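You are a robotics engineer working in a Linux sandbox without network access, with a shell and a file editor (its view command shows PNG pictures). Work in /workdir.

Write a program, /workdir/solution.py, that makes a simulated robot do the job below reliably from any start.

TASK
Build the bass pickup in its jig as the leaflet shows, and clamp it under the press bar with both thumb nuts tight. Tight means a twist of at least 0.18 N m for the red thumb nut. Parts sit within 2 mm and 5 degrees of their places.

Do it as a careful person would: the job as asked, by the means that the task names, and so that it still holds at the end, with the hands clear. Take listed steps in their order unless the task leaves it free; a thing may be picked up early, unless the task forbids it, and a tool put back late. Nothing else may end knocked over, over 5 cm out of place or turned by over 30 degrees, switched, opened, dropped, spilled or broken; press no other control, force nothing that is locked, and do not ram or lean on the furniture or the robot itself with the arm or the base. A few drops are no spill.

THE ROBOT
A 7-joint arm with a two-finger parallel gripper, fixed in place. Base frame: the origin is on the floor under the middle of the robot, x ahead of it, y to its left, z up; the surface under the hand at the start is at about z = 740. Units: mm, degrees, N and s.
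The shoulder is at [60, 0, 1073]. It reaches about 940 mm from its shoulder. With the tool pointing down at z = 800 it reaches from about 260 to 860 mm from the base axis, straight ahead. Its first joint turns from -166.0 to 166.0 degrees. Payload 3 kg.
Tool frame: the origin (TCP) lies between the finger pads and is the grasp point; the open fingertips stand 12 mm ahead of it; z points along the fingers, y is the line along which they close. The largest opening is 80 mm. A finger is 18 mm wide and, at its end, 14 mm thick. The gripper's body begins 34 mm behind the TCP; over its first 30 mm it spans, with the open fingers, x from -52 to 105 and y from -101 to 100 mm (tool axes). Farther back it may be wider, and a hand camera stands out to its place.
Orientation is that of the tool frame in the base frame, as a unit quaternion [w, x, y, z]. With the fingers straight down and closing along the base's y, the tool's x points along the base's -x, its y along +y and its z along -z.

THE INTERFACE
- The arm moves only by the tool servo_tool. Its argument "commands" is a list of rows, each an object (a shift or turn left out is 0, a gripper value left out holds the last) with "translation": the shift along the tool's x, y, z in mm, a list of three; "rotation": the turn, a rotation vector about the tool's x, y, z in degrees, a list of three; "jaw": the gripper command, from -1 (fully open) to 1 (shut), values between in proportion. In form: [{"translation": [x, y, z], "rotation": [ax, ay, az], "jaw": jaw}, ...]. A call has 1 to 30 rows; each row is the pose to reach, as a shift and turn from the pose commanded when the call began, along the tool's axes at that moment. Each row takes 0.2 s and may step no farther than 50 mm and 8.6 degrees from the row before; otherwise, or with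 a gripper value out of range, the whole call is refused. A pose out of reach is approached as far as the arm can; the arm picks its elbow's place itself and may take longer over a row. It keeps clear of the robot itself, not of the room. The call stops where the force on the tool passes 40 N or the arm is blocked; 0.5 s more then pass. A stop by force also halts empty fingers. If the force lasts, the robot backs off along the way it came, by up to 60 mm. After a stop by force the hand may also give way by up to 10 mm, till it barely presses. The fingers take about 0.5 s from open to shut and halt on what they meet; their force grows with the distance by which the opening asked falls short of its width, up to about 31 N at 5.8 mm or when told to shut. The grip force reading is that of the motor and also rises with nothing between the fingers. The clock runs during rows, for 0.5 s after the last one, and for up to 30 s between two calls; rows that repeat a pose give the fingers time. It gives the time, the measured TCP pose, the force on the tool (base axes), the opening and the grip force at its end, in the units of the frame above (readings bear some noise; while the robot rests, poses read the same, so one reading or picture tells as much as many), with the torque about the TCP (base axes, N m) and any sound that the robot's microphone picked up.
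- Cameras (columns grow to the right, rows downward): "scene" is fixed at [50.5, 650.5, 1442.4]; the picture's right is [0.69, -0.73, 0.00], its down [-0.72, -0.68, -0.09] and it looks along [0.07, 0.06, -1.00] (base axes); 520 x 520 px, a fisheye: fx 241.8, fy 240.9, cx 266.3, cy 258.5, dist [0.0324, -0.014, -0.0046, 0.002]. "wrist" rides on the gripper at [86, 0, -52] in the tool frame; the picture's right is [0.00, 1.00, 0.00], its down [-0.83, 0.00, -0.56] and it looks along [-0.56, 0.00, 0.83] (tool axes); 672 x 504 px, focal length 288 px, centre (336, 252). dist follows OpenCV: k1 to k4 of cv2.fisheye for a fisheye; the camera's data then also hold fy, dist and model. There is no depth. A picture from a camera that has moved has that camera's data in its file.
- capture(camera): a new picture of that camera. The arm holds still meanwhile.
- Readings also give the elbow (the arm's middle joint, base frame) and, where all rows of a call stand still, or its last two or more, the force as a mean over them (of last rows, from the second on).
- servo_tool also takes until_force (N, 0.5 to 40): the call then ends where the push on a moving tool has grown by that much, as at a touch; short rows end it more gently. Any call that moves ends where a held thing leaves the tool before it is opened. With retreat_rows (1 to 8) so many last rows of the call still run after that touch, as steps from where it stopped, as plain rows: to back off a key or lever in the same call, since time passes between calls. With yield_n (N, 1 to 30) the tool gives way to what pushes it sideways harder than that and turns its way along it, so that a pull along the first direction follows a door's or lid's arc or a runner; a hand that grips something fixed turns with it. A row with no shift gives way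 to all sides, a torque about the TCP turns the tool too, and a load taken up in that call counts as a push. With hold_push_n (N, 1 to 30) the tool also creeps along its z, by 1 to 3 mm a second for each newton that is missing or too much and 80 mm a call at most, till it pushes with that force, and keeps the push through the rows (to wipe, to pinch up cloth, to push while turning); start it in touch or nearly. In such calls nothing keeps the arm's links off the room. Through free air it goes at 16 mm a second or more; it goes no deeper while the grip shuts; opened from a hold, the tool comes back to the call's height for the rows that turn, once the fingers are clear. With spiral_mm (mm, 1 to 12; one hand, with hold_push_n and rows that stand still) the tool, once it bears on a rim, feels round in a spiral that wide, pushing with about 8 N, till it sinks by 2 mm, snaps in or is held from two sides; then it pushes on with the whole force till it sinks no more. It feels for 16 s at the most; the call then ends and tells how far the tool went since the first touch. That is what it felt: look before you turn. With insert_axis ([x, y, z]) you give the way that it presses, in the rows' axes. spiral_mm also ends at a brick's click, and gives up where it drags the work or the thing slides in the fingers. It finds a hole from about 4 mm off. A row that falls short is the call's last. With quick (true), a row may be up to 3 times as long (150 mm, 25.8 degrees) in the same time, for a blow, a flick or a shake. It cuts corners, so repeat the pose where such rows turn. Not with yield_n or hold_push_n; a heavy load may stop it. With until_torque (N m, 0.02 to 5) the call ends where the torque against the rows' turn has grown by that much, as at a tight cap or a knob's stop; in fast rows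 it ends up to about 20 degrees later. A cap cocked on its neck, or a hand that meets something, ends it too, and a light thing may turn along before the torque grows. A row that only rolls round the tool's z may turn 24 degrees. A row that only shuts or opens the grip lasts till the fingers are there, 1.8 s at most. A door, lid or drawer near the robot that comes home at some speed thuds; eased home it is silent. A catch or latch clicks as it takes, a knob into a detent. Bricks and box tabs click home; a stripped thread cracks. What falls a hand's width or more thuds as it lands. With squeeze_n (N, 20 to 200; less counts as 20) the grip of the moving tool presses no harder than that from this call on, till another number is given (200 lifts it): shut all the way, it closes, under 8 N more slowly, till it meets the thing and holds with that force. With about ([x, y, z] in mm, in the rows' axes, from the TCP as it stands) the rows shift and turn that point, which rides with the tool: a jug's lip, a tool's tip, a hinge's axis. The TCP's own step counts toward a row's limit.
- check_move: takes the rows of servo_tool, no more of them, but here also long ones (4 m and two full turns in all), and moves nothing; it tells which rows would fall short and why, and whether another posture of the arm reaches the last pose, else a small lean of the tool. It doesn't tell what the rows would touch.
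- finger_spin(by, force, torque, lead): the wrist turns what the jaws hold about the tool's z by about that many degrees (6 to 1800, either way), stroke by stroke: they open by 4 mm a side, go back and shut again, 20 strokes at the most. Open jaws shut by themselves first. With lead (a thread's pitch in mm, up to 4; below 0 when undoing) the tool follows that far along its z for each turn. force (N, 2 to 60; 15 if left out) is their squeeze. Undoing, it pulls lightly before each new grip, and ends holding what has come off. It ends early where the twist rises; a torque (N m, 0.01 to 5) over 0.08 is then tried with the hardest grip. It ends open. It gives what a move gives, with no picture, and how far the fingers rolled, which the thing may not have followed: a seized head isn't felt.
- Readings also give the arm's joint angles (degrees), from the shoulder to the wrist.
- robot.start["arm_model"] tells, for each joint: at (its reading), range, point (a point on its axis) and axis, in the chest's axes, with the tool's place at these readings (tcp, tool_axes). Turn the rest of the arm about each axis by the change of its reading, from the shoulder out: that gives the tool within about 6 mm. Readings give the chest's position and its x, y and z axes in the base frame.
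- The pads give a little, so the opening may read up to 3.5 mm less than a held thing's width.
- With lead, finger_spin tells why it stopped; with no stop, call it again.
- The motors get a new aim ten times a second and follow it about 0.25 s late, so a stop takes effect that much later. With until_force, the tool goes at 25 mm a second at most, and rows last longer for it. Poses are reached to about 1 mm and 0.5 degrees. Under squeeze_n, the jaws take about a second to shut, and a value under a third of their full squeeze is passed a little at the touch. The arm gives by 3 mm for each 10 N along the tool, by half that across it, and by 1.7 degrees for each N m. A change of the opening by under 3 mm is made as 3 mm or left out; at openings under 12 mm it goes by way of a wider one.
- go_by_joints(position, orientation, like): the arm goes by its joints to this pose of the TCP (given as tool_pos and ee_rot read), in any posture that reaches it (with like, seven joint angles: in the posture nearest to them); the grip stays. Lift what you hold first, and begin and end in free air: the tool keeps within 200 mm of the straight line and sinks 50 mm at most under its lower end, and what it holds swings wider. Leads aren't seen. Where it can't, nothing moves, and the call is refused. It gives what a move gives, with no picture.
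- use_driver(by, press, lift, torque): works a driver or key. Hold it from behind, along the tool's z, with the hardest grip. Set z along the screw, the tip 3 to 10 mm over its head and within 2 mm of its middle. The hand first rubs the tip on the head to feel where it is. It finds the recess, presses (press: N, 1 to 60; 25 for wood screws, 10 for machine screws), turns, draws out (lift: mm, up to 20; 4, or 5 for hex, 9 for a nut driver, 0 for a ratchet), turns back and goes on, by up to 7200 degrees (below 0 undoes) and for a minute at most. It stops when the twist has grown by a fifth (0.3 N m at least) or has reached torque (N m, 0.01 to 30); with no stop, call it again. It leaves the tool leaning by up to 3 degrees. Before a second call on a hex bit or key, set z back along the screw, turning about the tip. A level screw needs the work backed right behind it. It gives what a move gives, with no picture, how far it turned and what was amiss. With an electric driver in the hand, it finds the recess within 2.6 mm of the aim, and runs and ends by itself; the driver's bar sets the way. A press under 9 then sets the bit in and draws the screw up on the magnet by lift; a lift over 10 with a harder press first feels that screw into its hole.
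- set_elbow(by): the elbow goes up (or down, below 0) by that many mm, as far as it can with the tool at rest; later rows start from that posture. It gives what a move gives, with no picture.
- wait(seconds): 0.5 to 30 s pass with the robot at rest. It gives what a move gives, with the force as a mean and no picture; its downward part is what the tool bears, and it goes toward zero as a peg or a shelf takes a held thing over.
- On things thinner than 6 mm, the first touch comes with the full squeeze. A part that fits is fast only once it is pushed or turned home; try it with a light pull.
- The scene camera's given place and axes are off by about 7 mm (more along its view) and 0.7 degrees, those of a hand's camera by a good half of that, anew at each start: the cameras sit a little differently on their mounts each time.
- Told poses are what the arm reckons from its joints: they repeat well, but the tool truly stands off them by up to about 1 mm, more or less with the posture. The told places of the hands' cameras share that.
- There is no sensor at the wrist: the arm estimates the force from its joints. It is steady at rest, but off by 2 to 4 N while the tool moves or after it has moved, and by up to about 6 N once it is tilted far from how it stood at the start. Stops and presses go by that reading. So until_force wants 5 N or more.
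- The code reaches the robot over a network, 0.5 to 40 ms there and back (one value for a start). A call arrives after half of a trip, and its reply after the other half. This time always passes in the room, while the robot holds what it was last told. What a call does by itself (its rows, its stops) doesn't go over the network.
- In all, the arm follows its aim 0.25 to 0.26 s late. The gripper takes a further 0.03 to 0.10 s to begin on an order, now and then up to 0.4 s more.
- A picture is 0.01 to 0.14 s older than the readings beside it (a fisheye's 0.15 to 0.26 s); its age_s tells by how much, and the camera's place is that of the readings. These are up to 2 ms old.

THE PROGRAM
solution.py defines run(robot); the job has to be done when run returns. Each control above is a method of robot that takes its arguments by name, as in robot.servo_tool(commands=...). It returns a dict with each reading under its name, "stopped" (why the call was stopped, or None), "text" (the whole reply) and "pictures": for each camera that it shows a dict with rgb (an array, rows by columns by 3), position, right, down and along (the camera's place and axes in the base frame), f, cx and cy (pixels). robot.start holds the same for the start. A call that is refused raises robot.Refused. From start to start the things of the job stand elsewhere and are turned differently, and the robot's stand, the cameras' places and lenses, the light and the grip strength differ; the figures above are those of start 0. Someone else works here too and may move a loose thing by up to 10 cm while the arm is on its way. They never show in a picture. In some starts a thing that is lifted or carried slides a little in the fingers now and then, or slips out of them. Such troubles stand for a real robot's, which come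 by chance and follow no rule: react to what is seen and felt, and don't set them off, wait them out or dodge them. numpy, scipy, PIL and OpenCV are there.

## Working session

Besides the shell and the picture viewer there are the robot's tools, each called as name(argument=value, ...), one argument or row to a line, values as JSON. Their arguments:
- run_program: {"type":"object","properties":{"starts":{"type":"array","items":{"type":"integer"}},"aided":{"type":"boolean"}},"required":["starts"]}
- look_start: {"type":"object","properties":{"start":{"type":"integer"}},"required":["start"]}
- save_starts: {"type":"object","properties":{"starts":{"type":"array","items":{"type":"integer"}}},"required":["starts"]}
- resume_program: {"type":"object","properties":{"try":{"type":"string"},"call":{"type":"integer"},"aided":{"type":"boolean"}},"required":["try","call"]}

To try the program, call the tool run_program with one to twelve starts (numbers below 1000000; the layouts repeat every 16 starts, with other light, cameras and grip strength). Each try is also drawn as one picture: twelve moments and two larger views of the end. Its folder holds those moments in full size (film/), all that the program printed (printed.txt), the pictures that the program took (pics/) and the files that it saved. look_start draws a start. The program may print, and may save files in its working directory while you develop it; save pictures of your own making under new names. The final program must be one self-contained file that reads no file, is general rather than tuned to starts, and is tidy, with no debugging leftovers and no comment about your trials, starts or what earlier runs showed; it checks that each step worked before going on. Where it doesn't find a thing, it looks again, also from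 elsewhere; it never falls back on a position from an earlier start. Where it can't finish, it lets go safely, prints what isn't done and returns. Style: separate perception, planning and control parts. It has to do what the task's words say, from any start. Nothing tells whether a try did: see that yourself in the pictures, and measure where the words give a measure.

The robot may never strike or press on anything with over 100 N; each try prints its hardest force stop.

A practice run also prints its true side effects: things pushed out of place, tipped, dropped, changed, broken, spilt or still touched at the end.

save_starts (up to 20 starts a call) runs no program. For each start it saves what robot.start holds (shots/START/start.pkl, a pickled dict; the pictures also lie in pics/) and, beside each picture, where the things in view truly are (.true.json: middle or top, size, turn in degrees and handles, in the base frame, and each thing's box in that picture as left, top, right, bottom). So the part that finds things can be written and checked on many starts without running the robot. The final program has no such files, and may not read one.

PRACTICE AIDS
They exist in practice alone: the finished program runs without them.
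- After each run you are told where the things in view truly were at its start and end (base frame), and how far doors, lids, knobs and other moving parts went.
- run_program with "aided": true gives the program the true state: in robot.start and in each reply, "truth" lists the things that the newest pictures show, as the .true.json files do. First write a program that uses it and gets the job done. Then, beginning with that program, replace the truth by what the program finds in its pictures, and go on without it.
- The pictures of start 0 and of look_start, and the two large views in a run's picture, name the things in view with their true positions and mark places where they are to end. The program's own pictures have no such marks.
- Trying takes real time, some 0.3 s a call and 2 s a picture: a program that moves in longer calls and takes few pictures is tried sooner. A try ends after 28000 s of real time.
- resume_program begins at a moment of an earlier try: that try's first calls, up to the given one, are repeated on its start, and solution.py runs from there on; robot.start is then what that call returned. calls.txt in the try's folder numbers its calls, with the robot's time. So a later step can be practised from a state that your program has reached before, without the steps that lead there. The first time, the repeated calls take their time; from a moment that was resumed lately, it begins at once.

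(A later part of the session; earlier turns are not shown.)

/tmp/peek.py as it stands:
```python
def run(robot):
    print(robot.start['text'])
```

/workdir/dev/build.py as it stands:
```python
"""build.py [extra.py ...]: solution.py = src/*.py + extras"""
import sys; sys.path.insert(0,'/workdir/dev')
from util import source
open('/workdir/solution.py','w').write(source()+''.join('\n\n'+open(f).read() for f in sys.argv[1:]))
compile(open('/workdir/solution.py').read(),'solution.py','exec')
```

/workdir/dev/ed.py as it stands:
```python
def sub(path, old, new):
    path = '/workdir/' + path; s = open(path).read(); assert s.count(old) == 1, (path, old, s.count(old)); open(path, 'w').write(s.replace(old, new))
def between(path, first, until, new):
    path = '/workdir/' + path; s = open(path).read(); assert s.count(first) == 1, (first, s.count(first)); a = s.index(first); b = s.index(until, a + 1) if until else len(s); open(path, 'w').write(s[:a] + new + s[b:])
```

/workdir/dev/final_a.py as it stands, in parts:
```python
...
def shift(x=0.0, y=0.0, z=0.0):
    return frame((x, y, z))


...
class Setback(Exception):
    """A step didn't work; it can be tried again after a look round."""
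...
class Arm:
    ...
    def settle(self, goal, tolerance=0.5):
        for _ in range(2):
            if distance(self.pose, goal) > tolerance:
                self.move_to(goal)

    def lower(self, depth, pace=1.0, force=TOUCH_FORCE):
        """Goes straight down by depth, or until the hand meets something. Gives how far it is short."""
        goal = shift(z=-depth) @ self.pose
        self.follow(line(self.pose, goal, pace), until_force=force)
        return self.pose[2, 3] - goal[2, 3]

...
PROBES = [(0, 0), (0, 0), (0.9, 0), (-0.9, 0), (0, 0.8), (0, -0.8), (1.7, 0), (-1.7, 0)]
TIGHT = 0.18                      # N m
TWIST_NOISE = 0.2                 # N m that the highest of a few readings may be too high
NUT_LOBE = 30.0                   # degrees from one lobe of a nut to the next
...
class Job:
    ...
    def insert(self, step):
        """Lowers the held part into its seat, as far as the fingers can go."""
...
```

```bash
cd /workdir; python3 dev/build.py dev/dbg.py; sed -n 1,4p runs/032_start168/calls.txt; sed -n 153,315p src/60_job.py
```

```text
1 2.1 s servo_tool
2 2.1 s capture
3 7.6 s servo_tool
4 7.6 s capture
    # ---- Taking and moving parts ----

    def over(self, tool, opening, thing):
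        """The tool pose raised until the fingers are just clear of the thing and of any other loose one."""
        top = max(apply(pose, corners(a_box))[:, 2].max() for pose, a_box in thing.solids())
        return shift(z=max(top + 6, self.bench.table_z + SAFE_HEIGHT) - lowest_point(hand_solids(tool, opening))) @ tool

    def take(self, thing, grasp):
        """Grips and lifts a loose thing. Tells whether it did, as a close look may show that the grasp won't do."""
        arm, shape = self.arm, thing.shape
        self.go(self.over(thing.pose @ grasp.tool, grasp.opening, thing), grasp.opening)
        self.sight(thing)
        tool = thing.pose @ grasp.tool
        if self.planner(thing).leeway(tool, grasp.opening) < LEAST_GAP - 0.7:
            return False
        arm.settle(self.over(tool, grasp.opening, thing), 0.7)
        feel_bench = lowest_point(hand_solids(tool, grasp.opening)) < self.bench.table_z + 1
        if arm.lower(arm.pose[2, 3] - tool[2, 3], 2.0) > 2.5:
            raise Setback(f'the fingers met something beside the {shape.name}')
        self.sight(thing)
        tool = thing.pose @ grasp.tool
        if feel_bench:
            arm.settle(shift(z=0.7) @ tool, 1.0)
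            arm.lower(4.0, 0.5)
            arm.rise(0.7)
        else:
            arm.settle(tool, 0.8)
        arm.set_opening(0)
        if not arm.holds(shape) or arm.opening > (grasp.opening - 5 if thing.fallen else 2 * shape.half[1] + 1.5):
            raise Setback(f'the fingers missed the {shape.name}')
        self.bench.loose.remove(thing)
        self.held = as_gripped(thing, arm.pose)
        arm.rise(CARRY_HEIGHT)
        if not held_crosswise(self.held):
            self.measure_hold(arm.look(), 3.0 if tilt_of(inverse(POINT_DOWN) @ grasp.tool) > 3 else 1.0)
        return True

    def measure_hold(self, view, sway=1.0):
        hold = fit_hold(self.held, view, sway)
        if hold is None:
            raise Setback(f'the {self.held.shape.name} is not seen in the fingers')
        self.held.pose = hold

    def let_go(self):
        self.arm.set_opening(self.arm.opening + 8)
        self.held = None

    def set_down(self, avoiding=()):
        """Sets the held part down at a free place, away from the things to avoid."""
        arm, held = self.arm, self.held
        spot = self.planner().free_place(held, arm.pose, arm.opening + 10, self.outline, avoiding)
        if spot is None:
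            raise Stuck(f'there is no free place for the {held.shape.name}')
        released, resting = release_poses(held)
        self.go(shift(z=8) @ spot @ released @ inverse(held.pose))
        arm.lower(11.0)
        self.let_go()
        placed = Thing(held.shape, level(*spot[:2, 3], self.bench.table_z, yaw_of(spot)) @ resting)
        self.bench.loose.append(placed)
        arm.rise(SAFE_HEIGHT)
        if placed.fallen:
            self.look_around(spot)

    def drag(self, thing, poses):
        """Slides a flat thing over the bench under the shut fingertips."""
        arm, planned = self.arm, thing.pose
        self.go(self.over(poses[0], 0, thing), 50)
        self.sight(thing)
        if distance(thing.pose, planned) > 4:
            return
        arm.set_opening(0)
        arm.lower(arm.pose[2, 3] - poses[0][2, 3] - 4, 2.0)
        if not -5 < arm.lower(8.0) - 4 < 4:
            raise Setback(f'the fingertips did not land on the {thing.shape.name}')
        way = [shift(z=arm.pose[2, 3] - poses[0][2, 3]) @ pose for pose in poses]
        arm.slide([pose for a, b in itertools.pairwise(way) for pose in line(a, b, 5)])
        thing.pose = level(*(thing.pose + arm.pose - poses[0])[:2, 3], self.bench.table_z, yaw_of(thing.pose))
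        arm.rise(SAFE_HEIGHT)
        self.look_around(thing.pose)

    def fetch(self, shape):
        """Gets a part of this shape into the fingers, held as fitting it needs."""
        for _ in range(10):
            if not self.bench.lying_about(shape):
                self.search_bench(shape)
            self.straighten_arm()
            move = next_move(self.bench, shape)
            if move is None:
                self.look_around(self.bench.lying_about(shape)[0].pose)
                raise Setback(f'the {shape.name} is out of reach')
            if move.grasp is None:
                self.drag(move.thing, move.poses)
            elif self.take(move.thing, move.grasp):
                if self.held.shape is shape and fit_for_fitting(self.held):
                    return
                self.set_down(avoiding=[] if self.held.shape.name == shape.name else self.bench.lying_about(shape))
        raise Setback(f'there is no good hold of the {shape.name}')

    # ---- Fitting parts ----

    def seat_of(self, step):
        return (self.bench.jig if step.base is None else self.bench.built[step.base]).pose @ step.seat

    def look_at_jig(self):
        """A picture over the jig. Where it shows the fence, it also tells how far the arm's reckoning is off here."""
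        view, jig = self.arm.look(), self.bench.jig
        held = [Thing(self.held.shape, view.tool @ self.held.pose)] if self.held else []
        solids = jig.solids()[2:] + solids_of(self.bench.built + held)
        fit = fit_pose(JIG, self.drift @ jig.pose, [view], (0.7, 0.7, 0.5, 0, 0, 0.2), solids, search=False)
        if fit.quality > 0.7 and fit.share > 0.15:
            self.drift = fit.pose @ inverse(jig.pose)
        return view

    def line_up(self, pose):
        """Brings the held part to this pose over the jig, by sight."""
        self.measure_hold(self.look_at_jig())
        self.arm.settle(self.drift @ pose @ inverse(self.held.pose), 0.45)

    def height_over(self, seat):
        return (inverse(self.drift @ seat) @ self.arm.pose @ self.held.pose)[2, 3]

    def insert(self, step):
        """Lowers the held part into its seat, as far as the fingers can go."""
        arm, seat = self.arm, self.seat_of(step)
        hover = seat @ shift(z=step.entry + 2.5)
        self.go(shift(z=6) @ self.drift @ hover @ inverse(self.held.pose))
        arm.move_to(self.drift @ hover @ inverse(self.held.pose))
        for attempt, aside in enumerate(PROBES):
            self.line_up(hover @ shift(*aside))
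            end = NUT_ON_THREAD if step.shape is NUT else self.planner().lowest_hold(self.held, seat)
            if end > step.entry - 2:
                raise Setback(f'the {step.shape.name} has slid too far in the fingers')
            arm.lower(self.height_over(seat) - end + (2.0 if end < 1 or step.shape is NUT else 0))
            if self.height_over(seat) > end + 1.2:
                arm.lower(self.height_over(seat) - end + 0.5)
            if self.height_over(seat) > end + 1.2 and attempt in (1, 4) and step.shape is not MAGNET:
                arm.feel_for_hole()
            if self.height_over(seat) < end + 1.2:
                return
            arm.move_to(self.drift @ hover @ inverse(self.held.pose), pace=5.0)
        raise Setback(f'the {step.shape.name} did not go in')

    def look_at_seat(self, step, proud):
        """Fits the step's part to a picture of its seat, over which it may stand proud by about that much."""
        seat, shape = self.seat_of(step), step.shape
        self.go(shift(z=max(shape.height, 14) + FINGERTIP + 22) @ seat @ POINT_DOWN, 80)
        self.bench.built.append(Thing(shape, seat))
        view = self.look_at_jig()
        self.bench.built.pop()
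        spread = (0.4, 0.4, proud, 0, 0, 0) if shape.round else (0.5, 0.5, proud, 1, 1, 1)
        solids = solids_of(self.bench.things())
        fit = fit_pose(shape, self.drift @ seat, [view], spread, solids)
        if abs(step_between(self.drift @ seat, fit.pose)[2]) < 1.5 and shape is not NUT and fit.quality > 0.4:
            spread = (0.3, 0.3, 0, 0, 0, 0 if shape.round else 0.3)
            flat = fit_pose(shape, self.drift @ seat, [view], spread, solids, search=False)
            fit = flat if flat.quality > fit.quality - 0.1 else fit
        return Fit(inverse(self.drift) @ fit.pose, fit.quality)

    def seen_in_place(self, step):
        """The pose of the step's part if a picture shows it in its seat, else None."""
        fit = self.look_at_seat(step, 2.0)
        off = step_between(self.seat_of(step), fit.pose)
        clear = fit.quality > (0.42 if step.shape.round else 0.6)
```

resume_program(
  try="032_start168",
  call=1,
)

```text
start 168: the program ran to its end; ended at 891 s after 420 calls; force stops 0; side effects: none; picture: runs/037_start168/film.png
truly, at the start (base frame, mm): brass baseplate middle [492.0, 286.0, 746.0], turned 14.0 degrees; wound coil middle [744.0, 399.0, 747.0], turned 98.0 degrees; wound coil middle [512.0, 464.0, 747.0], turned 152.0 degrees; rod magnet middle [526.0, 135.0, 749.0], turned 28.0 degrees; rod magnet middle [723.0, 251.0, 749.0], turned 98.0 degrees; rod magnet middle [517.0, -49.0, 749.0], turned 178.0 degrees; rod magnet middle [678.0, -34.0, 749.0], turned 158.0 degrees; rod magnet middle [603.0, -16.0, 749.0], turned -65.0 degrees; rod magnet middle [498.0, 370.0, 749.0], turned -165.0 degrees; rod magnet middle [511.0, 19.0, 749.0], turned 110.0 degrees; rod magnet middle [725.0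, 189.0, 749.0], turned 41.0 degrees; pickup cover shell middle [466.0, 564.0, 748.0], turned 31.0 degrees; press bar middle [790.0, -79.0, 746.0], turned 87.0 degrees; red thumb nut middle [584.0, 235.0, 747.0], turned 124.0 degrees; red thumb nut middle [475.0, 113.0, 747.0], turned -9.0 degrees; magnet holder middle [610.0, 125.0, 748.0], turned -90.0 degrees
truly, at the end (base frame, mm): brass baseplate middle [645.0, 350.0, 762.0], turned 90.0 degrees; pickup cover shell middle [646.0, 350.0, 767.0], turned -90.0 degrees; press bar middle [645.0, 350.0, 784.0], turned 90.0 degrees; red thumb nut middle [645.0, 418.0, 798.0], turned 133.0 degrees; red thumb nut middle [645.0, 282.0, 798.0], turned -30.0 degrees; pickup leaflet middle [898.0, 418.0, 873.0], turned -85.0 degrees; plate rest middle [585.0, 550.0, 745.0], turned -90.0 degrees; magnet holder middle [610.0, 125.0, 748.0], turned -90.0 degrees
A thumb nut is tight at about 0.30 N m.
A thumb nut is tight at about 0.37 N m.
The pickup is built and clamped.
real time 891 s, 420 calls, 109 pictures
```

```bash
cd /workdir; python3 dev/build.py; cmp solution.py dev/final_a.py && echo restored; d=$(ls -d runs/*start168 | tail -1); echo $d; grep -n "limit at\|the hardest" $d/log.txt | head -3 | cut -c1-400
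```

```text
restored
runs/037_start168
```

```bash
cd /workdir; awk '$1<=303{d=$2-p; p=$2; if($4=="capture") printf "c%s ", $1; else printf "%.1f ", d}' runs/032_start168/calls.txt; echo; echo; grep "^ fit(\|^fit(\| take(\| drag(\| set_down(\| insert(" runs/037_start168/log.txt | cut -c1-120
cat > solution.py <<'EOF'
def run(robot):
    print([l for l in robot.start['text'].split('\n') if l.startswith(('time', 'tool_pos', 'contact', 'grip_w', 'stop'))])
EOF
```

```text
2.1 c2 5.5 c4 1.7 c6 1.7 c8 1.7 c10 1.8 c12 2.5 c14 1.1 2.3 c17 2.3 c19 2.5 c21 2.5 c23 1.1 2.5 c26 5.7 c28 1.2 2.5 c31 2.5 c33 2.4 c35 2.5 c37 2.5 c39 7.6 c41 1.6 c43 4.1 c45 2.1 c47 4.1 c49 1.6 c51 3.5 c53 31.2 3.2 c56 1.0 0.9 3.5 c60 1.0 2.0 0.9 1.3 1.3 c66 3.4 0.9 c69 1.0 1.9 1.3 1.1 c74 3.2 c76 1.0 0.9 2.3 c80 1.3 1.3 c83 2.6 0.9 c86 0.9 3.3 1.3 1.1 c91 4.1 c93 1.5 1.5 2.1 2.5 1.3 2.8 c100 2.7 c102 3.4 c104 3.1 c106 1.7 3.9 c109 1.0 1.0 2.3 c113 0.9 1.3 1.3 c117 1.6 0.9 c120 1.0 2.7 1.3 1.4 c125 2.5 c127 0.9 2.1 c130 1.4 1.3 c133 2.3 0.9 c136 1.0 0.9 3.3 1.3 0.9 c142 1.8 c144 2.1 c146 0.9 0.9 1.3 1.3 c151 2.5 0.9 c154 3.2 1.3 1.4 c158 2.5 c160 2.3 c162 1.4 1.3 c165 2.9 0.9 c168 0.9 0.9 3.3 1.3 1.0 c174 2.9 c176 1.0 2.3 c179 1.4 1.3 c182 3.7 0.9 c185 3.5 1.1 1.4 c189 3.9 c191 1.0 0.9 2.1 c195 1.0 0.9 1.3 1.3 c200 5.1 0.9 c203 0.9 0.9 2.3 1.3 1.4 c209 3.5 c211 2.4 c213 0.9 0.9 1.3 1.3 c218 5.3 0.9 c221 2.3 1.3 1.4 c225 3.8 c227 0.9 0.9 2.3 c231 1.4 1.3 c234 4.7 0.9 c237 2.3 1.3 1.4 c241 4.2 c243 0.9 0.9 2.1 c247 1.4 1.3 c250 6.3 0.9 c253 1.0 2.3 1.3 1.0 c258 4.8 c260 2.8 c262 1.3 1.3 c265 5.4 0.9 c268 5.5 1.5 1.1 c272 3.9 c274 0.9 0.9 3.1 c278 1.0 1.3 1.3 c282 5.5 0.9 c285 1.0 0.9 5.9 0.7 1.7 0.9 c292 2.5 c294 2.9 c296 1.4 1.3 c299 3.2 1.0 c302 2.3 

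 fit(baseplate) #53
  take(baseplate@[491.6 285.3 740.1]/y14/t0, G[-0.   0.  12.6] y0 t0 o65) #54
  insert(baseplate) #64
 fit(coil) #73
  take(coil@[512.  464.6 740.4]/y152/t0, G[-0.  0. 21.] y0 t0 o36) #73
  insert(coil) #82
 fit(coil) #89
  drag(coil@[744.2 399.8 739.7]/y98/t0, [3]) #89
  take(coil@[727.8 383.1 739.6]/y98/t0, G[-0.  0. 21.] y0 t0 o36) #104
  insert(coil) #111
 fit(magnet) #120
  take(magnet@[722.5 251.9 739.8]/y0/t0, G[ 0. -0. 23.] y120 t0 o24) #120
  insert(magnet) #128
 fit(magnet) #137
  take(magnet@[497.5 369.4 739.9]/y0/t0, G[ 0. -0. 23.] y105 t0 o24) #137
  insert(magnet) #145
 fit(magnet) #154
  take(magnet@[725.  189.2 739.9]/y-0/t0, G[-0. -0. 23.] y90 t0 o24) #154
  insert(magnet) #161
 fit(magnet) #170
  take(magnet@[525.3 135.2 740. ]/y0/t0, G[-0. -0. 23.] y90 t0 o24) #170
  insert(magnet) #178
 fit(magnet) #187
  take(magnet@[510.3  18.9 740. ]/y0/t0, G[-0. -0. 23.] y75 t0 o24) #187
  insert(magnet) #194
 fit(magnet) #201
  take(magnet@[602.4 -16.1 739.9]/y0/t0, G[-0. -0. 23.] y75 t0 o24) #201
  insert(magnet) #210
 fit(magnet) #219
  take(magnet@[677.8 -34.3 739.8]/y0/t0, G[-0. -0. 23.] y60 t0 o24) #219
  insert(magnet) #227
 fit(magnet) #243
  take(magnet@[517.2 -49.3 740. ]/y0/t0, G[-0. -0. 23.] y60 t0 o24) #243
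  insert(magnet) #253
 fit(cover) #260
  take(cover@[465.9 564.3 740.3]/y31/t0, G[-0.  0. 18.] y-180 t0 o63) #260
  insert(cover) #268
 fit(press bar) #276
  take(press bar@[790.9 -78.1 740.1]/y87/t0, G[-0.  0. 15.] y0 t0 o50) #276
  insert(press bar) #284
 fit(thumb nut) #298
  take(thumb nut@[583.9 235.2 739.8]/y0/t0, G[-0.  -0.  16.5] y60 t0 o40) #298
  insert(thumb nut) #306
 fit(thumb nut) #320
  take(thumb nut@[475.3 112.8 740.2]/y-0/t0, G[-0.  -0.  16.5] y90 t0 o40) #320
  insert(thumb nut) #328
```

resume_program(
  try="032_start168",
  call=95,
)

```text
start 168: the program ran to its end; ended at 158 s after 0 calls; force stops 1, the hardest at 40 N; side effects: none; picture: runs/038_start168/film.png
truly, at the start (base frame, mm): brass baseplate middle [492.0, 286.0, 746.0], turned 14.0 degrees; wound coil middle [744.0, 399.0, 747.0], turned 98.0 degrees; wound coil middle [512.0, 464.0, 747.0], turned 152.0 degrees; rod magnet middle [526.0, 135.0, 749.0], turned 28.0 degrees; rod magnet middle [723.0, 251.0, 749.0], turned 98.0 degrees; rod magnet middle [517.0, -49.0, 749.0], turned 178.0 degrees; rod magnet middle [678.0, -34.0, 749.0], turned 158.0 degrees; rod magnet middle [603.0, -16.0, 749.0], turned -65.0 degrees; rod magnet middle [498.0, 370.0, 749.0], turned -165.0 degrees; rod magnet middle [511.0, 19.0, 749.0], turned 110.0 degrees; rod magnet middle [725.0, 189.0, 749.0], turned 41.0 degrees; pickup cover shell middle [466.0, 564.0, 748.0], turned 31.0 degrees; press bar middle [790.0, -79.0, 746.0], turned 87.0 degrees; red thumb nut middle [584.0, 235.0, 747.0], turned 124.0 degrees; red thumb nut middle [475.0, 113.0, 747.0], turned -9.0 degrees; magnet holder middle [610.0, 125.0, 748.0], turned -90.0 degrees
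truly, at the end (base frame, mm): brass baseplate middle [645.0, 351.0, 762.0], turned 90.0 degrees; wound coil middle [744.0, 399.0, 747.0], turned 98.0 degrees; wound coil middle [634.0, 351.0, 766.0], turned 90.0 degrees; pickup cover shell middle [466.0, 564.0, 748.0], turned 31.0 degrees; press bar middle [790.0, -79.0, 746.0], turned 87.0 degrees; pickup leaflet middle [898.0, 418.0, 873.0], turned -85.0 degrees; plate rest middle [585.0, 550.0, 745.0], turned -90.0 degrees; magnet holder middle [610.0, 125.0, 748.0], turned -90.0 degrees
['time_s: 158.4', 'tool_pos: [744.7, 398.8, 769.6]', 'contact_force: [0.1, 1.0, 0.6]', 'grip_width: 0.0', 'stops so far: 1, the hardest at 40 N']
```

```bash
cd /workdir; cp solution.py /tmp/peek.py; python3 dev/build.py; cmp solution.py dev/final_a.py && echo restored
```

```text
restored
```

```bash
cd /workdir; cp /tmp/peek.py solution.py
```

```text
(no output)
```

resume_program(
  try="032_start168",
  call=62,
)

```text
start 168: the program ran to its end; ended at 118 s after 0 calls; force stops 1, the hardest at 40 N; side effects: none; picture: runs/039_start168/film.png
truly, at the start (base frame, mm): brass baseplate middle [492.0, 286.0, 746.0], turned 14.0 degrees; wound coil middle [744.0, 399.0, 747.0], turned 98.0 degrees; wound coil middle [512.0, 464.0, 747.0], turned 152.0 degrees; rod magnet middle [526.0, 135.0, 749.0], turned 28.0 degrees; rod magnet middle [723.0, 251.0, 749.0], turned 98.0 degrees; rod magnet middle [517.0, -49.0, 749.0], turned 178.0 degrees; rod magnet middle [678.0, -34.0, 749.0], turned 158.0 degrees; rod magnet middle [603.0, -16.0, 749.0], turned -65.0 degrees; rod magnet middle [498.0, 370.0, 749.0], turned -165.0 degrees; rod magnet middle [511.0, 19.0, 749.0], turned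 110.0 degrees; rod magnet middle [725.0, 189.0, 749.0], turned 41.0 degrees; pickup cover shell middle [466.0, 564.0, 748.0], turned 31.0 degrees; press bar middle [790.0, -79.0, 746.0], turned 87.0 degrees; red thumb nut middle [584.0, 235.0, 747.0], turned 124.0 degrees; red thumb nut middle [475.0, 113.0, 747.0], turned -9.0 degrees; magnet holder middle [610.0, 125.0, 748.0], turned -90.0 degrees
truly, at the end (base frame, mm): brass baseplate middle [492.0, 286.0, 746.0], turned 14.0 degrees; wound coil middle [744.0, 399.0, 747.0], turned 98.0 degrees; wound coil middle [512.0, 464.0, 747.0], turned 152.0 degrees; rod magnet middle [498.0, 370.0, 749.0], turned -165.0 degrees; pickup cover shell middle [466.0, 564.0, 748.0], turned 31.0 degrees; press bar middle [790.0, -79.0, 746.0], turned 87.0 degrees; red thumb nut middle [584.0, 235.0, 747.0], turned 124.0 degrees; magnet holder middle [610.0, 125.0, 748.0], turned -90.0 degrees; pickup leaflet middle [898.0, 418.0, 873.0], turned -85.0 degrees
['time_s: 118.0', 'tool_pos: [491.5, 286.3, 752.4]', 'contact_force: [0.4, -0.3, 0.3]', 'grip_width: 65.0', 'stops so far: 1, the hardest at 40 N', "stopped in row 8: the force on the tool changed by as much as was asked; the commanded pose now lies on the row's line, as far along as the tool got"]
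```

resume_program(
  try="032_start168",
  call=88,
)

```text
start 168: the program ran to its end; ended at 149 s after 0 calls; force stops 0; side effects: bp coil1 is still touched; picture: runs/040_start168/film.png
truly, at the start (base frame, mm): brass baseplate middle [492.0, 286.0, 746.0], turned 14.0 degrees; wound coil middle [744.0, 399.0, 747.0], turned 98.0 degrees; wound coil middle [512.0, 464.0, 747.0], turned 152.0 degrees; rod magnet middle [526.0, 135.0, 749.0], turned 28.0 degrees; rod magnet middle [723.0, 251.0, 749.0], turned 98.0 degrees; rod magnet middle [517.0, -49.0, 749.0], turned 178.0 degrees; rod magnet middle [678.0, -34.0, 749.0], turned 158.0 degrees; rod magnet middle [603.0, -16.0, 749.0], turned -65.0 degrees; rod magnet middle [498.0, 370.0, 749.0], turned -165.0 degrees; rod magnet middle [511.0, 19.0, 749.0], turned 110.0 degrees; rod magnet middle [725.0, 189.0, 749.0], turned 41.0 degrees; pickup cover shell middle [466.0, 564.0, 748.0], turned 31.0 degrees; press bar middle [790.0, -79.0, 746.0], turned 87.0 degrees; red thumb nut middle [584.0, 235.0, 747.0], turned 124.0 degrees; red thumb nut middle [475.0, 113.0, 747.0], turned -9.0 degrees; magnet holder middle [610.0, 125.0, 748.0], turned -90.0 degrees
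truly, at the end (base frame, mm): brass baseplate middle [645.0, 351.0, 762.0], turned 90.0 degrees; wound coil middle [744.0, 399.0, 747.0], turned 98.0 degrees; wound coil middle [634.0, 351.0, 766.0], turned 90.0 degrees; rod magnet middle [498.0, 370.0, 749.0], turned -165.0 degrees; pickup cover shell middle [466.0, 564.0, 748.0], turned 31.0 degrees; press bar middle [790.0, -79.0, 746.0], turned 87.0 degrees; plate rest middle [585.0, 550.0, 745.0], turned -90.0 degrees; magnet holder middle [610.0, 125.0, 748.0], turned -90.0 degrees; pickup leaflet middle [898.0, 418.0, 873.0], turned -85.0 degrees
['time_s: 148.9', 'tool_pos: [634.3, 350.2, 780.0]', 'contact_force: [1.2, 0.8, 2.5]', 'grip_width: 21.3', 'stops so far: 1, the hardest at 40 N']
```

```bash
cd /workdir; python3 dev/build.py; cmp solution.py dev/final_a.py && echo restored
```

```text
restored
```

```bash
cd /workdir; cp /tmp/peek.py solution.py; grep -h -A7 "take(baseplate" runs/037_start168/log.txt | cut -c1-200 | head -14; grep -h -A1 "lower(4.0, 0.50)" runs/0{24,27,29}_*/log.txt | grep -o "F \[[^]]*\]" | awk -F'[][ ]+' '{printf "%s ", $(NF-1)}'
```

```text
  take(baseplate@[491.6 285.3 740.1]/y14/t0, G[-0.   0.  12.6] y0 t0 o65) #54
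   fit refit v25 baseplate q0.92 s1.00 [-0.   0.2  0.2 -0.   0.   0. ]
   lower(25.8, 2.0) #57
    -> 0.31
   fit refit v26 baseplate q0.82 s1.00 [ 0.1  0.1  0.1 -0.  -0.   0. ]
   lower(4.0, 0.50) #59
       * t117 [491.1 285.7 752.3] F [0.9 0.3 1.2] o 65.0 ["stopped in row 8: the force on the tool changed by as much as was asked; the commanded pose now lies on the row's line, as far along as the t
    -> 3.1
2.5 0.8 -0.8 1.4 2.2 3.9 2.3 2.5 3.1 0.5 1.6 2.7 0.8 1. 1. 0.2 -1.1 0.4 0.4 0.9 0.1 1.6 2.3 0.9 1.2 3.4 2.3 1.5 1.2 0.5 1.1 1.5 4.3 -0.8 -1.3 0.9 0.8 
```

resume_program(
  try="032_start168",
  call=61,
)

```text
start 168: the program ran to its end; ended at 116 s after 0 calls; force stops 1, the hardest at 40 N; side effects: none; picture: runs/041_start168/film.png
truly, at the start (base frame, mm): brass baseplate middle [492.0, 286.0, 746.0], turned 14.0 degrees; wound coil middle [744.0, 399.0, 747.0], turned 98.0 degrees; wound coil middle [512.0, 464.0, 747.0], turned 152.0 degrees; rod magnet middle [526.0, 135.0, 749.0], turned 28.0 degrees; rod magnet middle [723.0, 251.0, 749.0], turned 98.0 degrees; rod magnet middle [517.0, -49.0, 749.0], turned 178.0 degrees; rod magnet middle [678.0, -34.0, 749.0], turned 158.0 degrees; rod magnet middle [603.0, -16.0, 749.0], turned -65.0 degrees; rod magnet middle [498.0, 370.0, 749.0], turned -165.0 degrees; rod magnet middle [511.0, 19.0, 749.0], turned 110.0 degrees; rod magnet middle [725.0, 189.0, 749.0], turned 41.0 degrees; pickup cover shell middle [466.0, 564.0, 748.0], turned 31.0 degrees; press bar middle [790.0, -79.0, 746.0], turned 87.0 degrees; red thumb nut middle [584.0, 235.0, 747.0], turned 124.0 degrees; red thumb nut middle [475.0, 113.0, 747.0], turned -9.0 degrees; magnet holder middle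 [610.0, 125.0, 748.0], turned -90.0 degrees
truly, at the end (base frame, mm): brass baseplate middle [492.0, 286.0, 746.0], turned 14.0 degrees; wound coil middle [744.0, 399.0, 747.0], turned 98.0 degrees; wound coil middle [512.0, 464.0, 747.0], turned 152.0 degrees; rod magnet middle [498.0, 370.0, 749.0], turned -165.0 degrees; pickup cover shell middle [466.0, 564.0, 748.0], turned 31.0 degrees; press bar middle [790.0, -79.0, 746.0], turned 87.0 degrees; red thumb nut middle [584.0, 235.0, 747.0], turned 124.0 degrees; magnet holder middle [610.0, 125.0, 748.0], turned -90.0 degrees; pickup leaflet middle [898.0, 418.0, 873.0], turned -85.0 degrees
['time_s: 116.0', 'tool_pos: [491.9, 286.0, 753.4]', 'contact_force: [0.7, -0.6, 0.2]', 'grip_width: 65.0', 'stops so far: 1, the hardest at 40 N']
```

```bash
cd /workdir; python3 dev/build.py; cmp solution.py dev/final_a.py && echo restored
```

```text
restored
```

```bash
cd /workdir; cp /tmp/peek.py solution.py; awk '$1<=62 && $4!="capture"{printf "%s:%s ", $1, $4}' runs/032_start168/calls.txt
```

```text
1:servo_tool 3:servo_tool 5:servo_tool 7:servo_tool 9:servo_tool 11:servo_tool 13:servo_tool 15:set_elbow 16:servo_tool 18:servo_tool 20:servo_tool 22:servo_tool 24:set_elbow 25:servo_tool 27:servo_tool 29:set_elbow 30:servo_tool 32:servo_tool 34:servo_tool 36:servo_tool 38:servo_tool 40:servo_tool 42:servo_tool 44:servo_tool 46:servo_tool 48:servo_tool 50:servo_tool 52:servo_tool 54:set_elbow 55:servo_tool 57:servo_tool 58:servo_tool 59:servo_tool 61:servo_tool 62:servo_tool 
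```

resume_program(
  try="032_start168",
  call=58,
)

```text
start 168: the program ran to its end; ended at 111 s after 0 calls; force stops 0; side effects: none; picture: runs/042_start168/film.png
truly, at the start (base frame, mm): brass baseplate middle [492.0, 286.0, 746.0], turned 14.0 degrees; wound coil middle [744.0, 399.0, 747.0], turned 98.0 degrees; wound coil middle [512.0, 464.0, 747.0], turned 152.0 degrees; rod magnet middle [526.0, 135.0, 749.0], turned 28.0 degrees; rod magnet middle [723.0, 251.0, 749.0], turned 98.0 degrees; rod magnet middle [517.0, -49.0, 749.0], turned 178.0 degrees; rod magnet middle [678.0, -34.0, 749.0], turned 158.0 degrees; rod magnet middle [603.0, -16.0, 749.0], turned -65.0 degrees; rod magnet middle [498.0, 370.0, 749.0], turned -165.0 degrees; rod magnet middle [511.0, 19.0, 749.0], turned 110.0 degrees; rod magnet middle [725.0, 189.0, 749.0], turned 41.0 degrees; pickup cover shell middle [466.0, 564.0, 748.0], turned 31.0 degrees; press bar middle [790.0, -79.0, 746.0], turned 87.0 degrees; red thumb nut middle [584.0, 235.0, 747.0], turned 124.0 degrees; red thumb nut middle [475.0, 113.0, 747.0], turned -9.0 degrees; magnet holder middle [610.0, 125.0, 748.0], turned -90.0 degrees
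truly, at the end (base frame, mm): brass baseplate middle [492.0, 286.0, 746.0], turned 14.0 degrees; wound coil middle [744.0, 399.0, 747.0], turned 98.0 degrees; wound coil middle [512.0, 464.0, 747.0], turned 152.0 degrees; rod magnet middle [723.0, 251.0, 749.0], turned 98.0 degrees; rod magnet middle [498.0, 370.0, 749.0], turned -165.0 degrees; rod magnet middle [725.0, 189.0, 749.0], turned 41.0 degrees; pickup cover shell middle [466.0, 564.0, 748.0], turned 31.0 degrees; press bar middle [790.0, -79.0, 746.0], turned 87.0 degrees; red thumb nut middle [584.0, 235.0, 747.0], turned 124.0 degrees; magnet holder middle [610.0, 125.0, 748.0], turned -90.0 degrees; plate rest middle [585.0, 550.0, 745.0], turned -90.0 degrees; pickup leaflet middle [898.0, 418.0, 873.0], turned -85.0 degrees
['time_s: 111.5', 'tool_pos: [491.5, 285.0, 779.3]', 'contact_force: [1.0, 0.5, -1.1]', 'grip_width: 65.0']
```

```bash
cd /workdir; python3 dev/build.py; cmp solution.py dev/final_a.py && echo restored
```

```text
restored
```

```bash
cd /workdir; cp /tmp/peek.py solution.py
```

```text
(no output)
```

resume_program(
  try="032_start168",
  call=59,
)

```text
start 168: the program ran to its end; ended at 115 s after 0 calls; force stops 1, the hardest at 40 N; side effects: none; picture: runs/043_start168/film.png
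truly, at the start (base frame, mm): brass baseplate middle [492.0, 286.0, 746.0], turned 14.0 degrees; wound coil middle [744.0, 399.0, 747.0], turned 98.0 degrees; wound coil middle [512.0, 464.0, 747.0], turned 152.0 degrees; rod magnet middle [526.0, 135.0, 749.0], turned 28.0 degrees; rod magnet middle [723.0, 251.0, 749.0], turned 98.0 degrees; rod magnet middle [517.0, -49.0, 749.0], turned 178.0 degrees; rod magnet middle [678.0, -34.0, 749.0], turned 158.0 degrees; rod magnet middle [603.0, -16.0, 749.0], turned -65.0 degrees; rod magnet middle [498.0, 370.0, 749.0], turned -165.0 degrees; rod magnet middle [511.0, 19.0, 749.0], turned 110.0 degrees; rod magnet middle [725.0, 189.0, 749.0], turned 41.0 degrees; pickup cover shell middle [466.0, 564.0, 748.0], turned 31.0 degrees; press bar middle [790.0, -79.0, 746.0], turned 87.0 degrees; red thumb nut middle [584.0, 235.0, 747.0], turned 124.0 degrees; red thumb nut middle [475.0, 113.0, 747.0], turned -9.0 degrees; magnet holder middle [610.0, 125.0, 748.0], turned -90.0 degrees
truly, at the end (base frame, mm): brass baseplate middle [492.0, 286.0, 746.0], turned 14.0 degrees; wound coil middle [744.0, 399.0, 747.0], turned 98.0 degrees; wound coil middle [512.0, 464.0, 747.0], turned 152.0 degrees; rod magnet middle [498.0, 370.0, 749.0], turned -165.0 degrees; pickup cover shell middle [466.0, 564.0, 748.0], turned 31.0 degrees; press bar middle [790.0, -79.0, 746.0], turned 87.0 degrees; red thumb nut middle [584.0, 235.0, 747.0], turned 124.0 degrees; magnet holder middle [610.0, 125.0, 748.0], turned -90.0 degrees; pickup leaflet middle [898.0, 418.0, 873.0], turned -85.0 degrees
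['time_s: 115.0', 'tool_pos: [491.4, 285.2, 752.3]', 'contact_force: [0.3, 0.7, 1.3]', 'grip_width: 65.0', 'stops so far: 1, the hardest at 40 N', 'stopped in row 14: the force on the tool passed its limit at 40 N (the readings are from after the stop); the commanded pose is now the measured one']
```

```bash
cd /workdir; python3 dev/build.py; cmp solution.py dev/final_a.py && echo restored
```

```text
restored
```

```bash
cd /workdir; grep -h -A2 "lower(4.0, 0.50)" runs/0{22,24,27,29}_*/log.txt | grep -o -- "-> .*" | awk '{printf "%s ", $2}'; echo
python3 - <<'EOF'
import sys; sys.path.insert(0,'/workdir/dev')
from ed import *
p='/workdir/src/60_job.py'
sub(p, """        if arm.lower(arm.pose[2, 3] - tool[2, 3], 2.0) > 2.5:
            raise Setback(f'the fingers met something beside the {shape.name}')""",
"""        if arm.lower(arm.pose[2, 3] - tool[2, 3] - feel_bench * LAST_STRETCH, 2.0) > 2.5:
            raise Setback(f'the fingers met something beside the {shape.name}')""")
sub(p, """            arm.settle(shift(z=0.7) @ tool, 1.0)
            arm.lower(4.0, 0.5)
""", """            arm.settle(shift(z=LAST_STRETCH) @ tool, 1.0)
            arm.lower(LAST_STRETCH + 3.3, 0.5)
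""")
sub(p, """TIGHT = 0.18                      # N m
""", """LAST_STRETCH = 1.5                # fingertips that go right down to the bench feel their way from this height on
TIGHT = 0.18                      # N m
""")
EOF
python3 dev/build.py; diff solution.py dev/final_a.py; cp solution.py dev/final_b.py; awk 'length>120' solution.py | wc -l
```

```text
3.4 3.1 3.6 3.7 3.5 3.2 3.1 2.8 2.6 2.6 4.0 3.9 1.9 2.5 4.0 2.5 2.5 2.9 3.5 2.9 2.9 3.4 3.3 3.7 3.2 3.0 3.6 3.0 3.5 2.8 3.1 3.9 2.9 2.7 2.6 3.5 3.2 2.9 3.0 3.8 3.1 2.8 3.6 4.0 3.6 4.0 3.9 4.0 3.8 3.5 3.5 3.5 2.9 3.5 
0
Traceback (most recent call last):
  File "<stdin>", line 4, in <module>
  File "/workdir/dev/ed.py", line 2, in sub
    path = '/workdir/' + path; s = open(path).read(); assert s.count(old) == 1, (path, old, s.count(old)); open(path, 'w').write(s.replace(old, new))
                                   ~~~~^^^^^^
FileNotFoundError: [Errno 2] No such file or directory: '/workdir//workdir/src/60_job.py'
```

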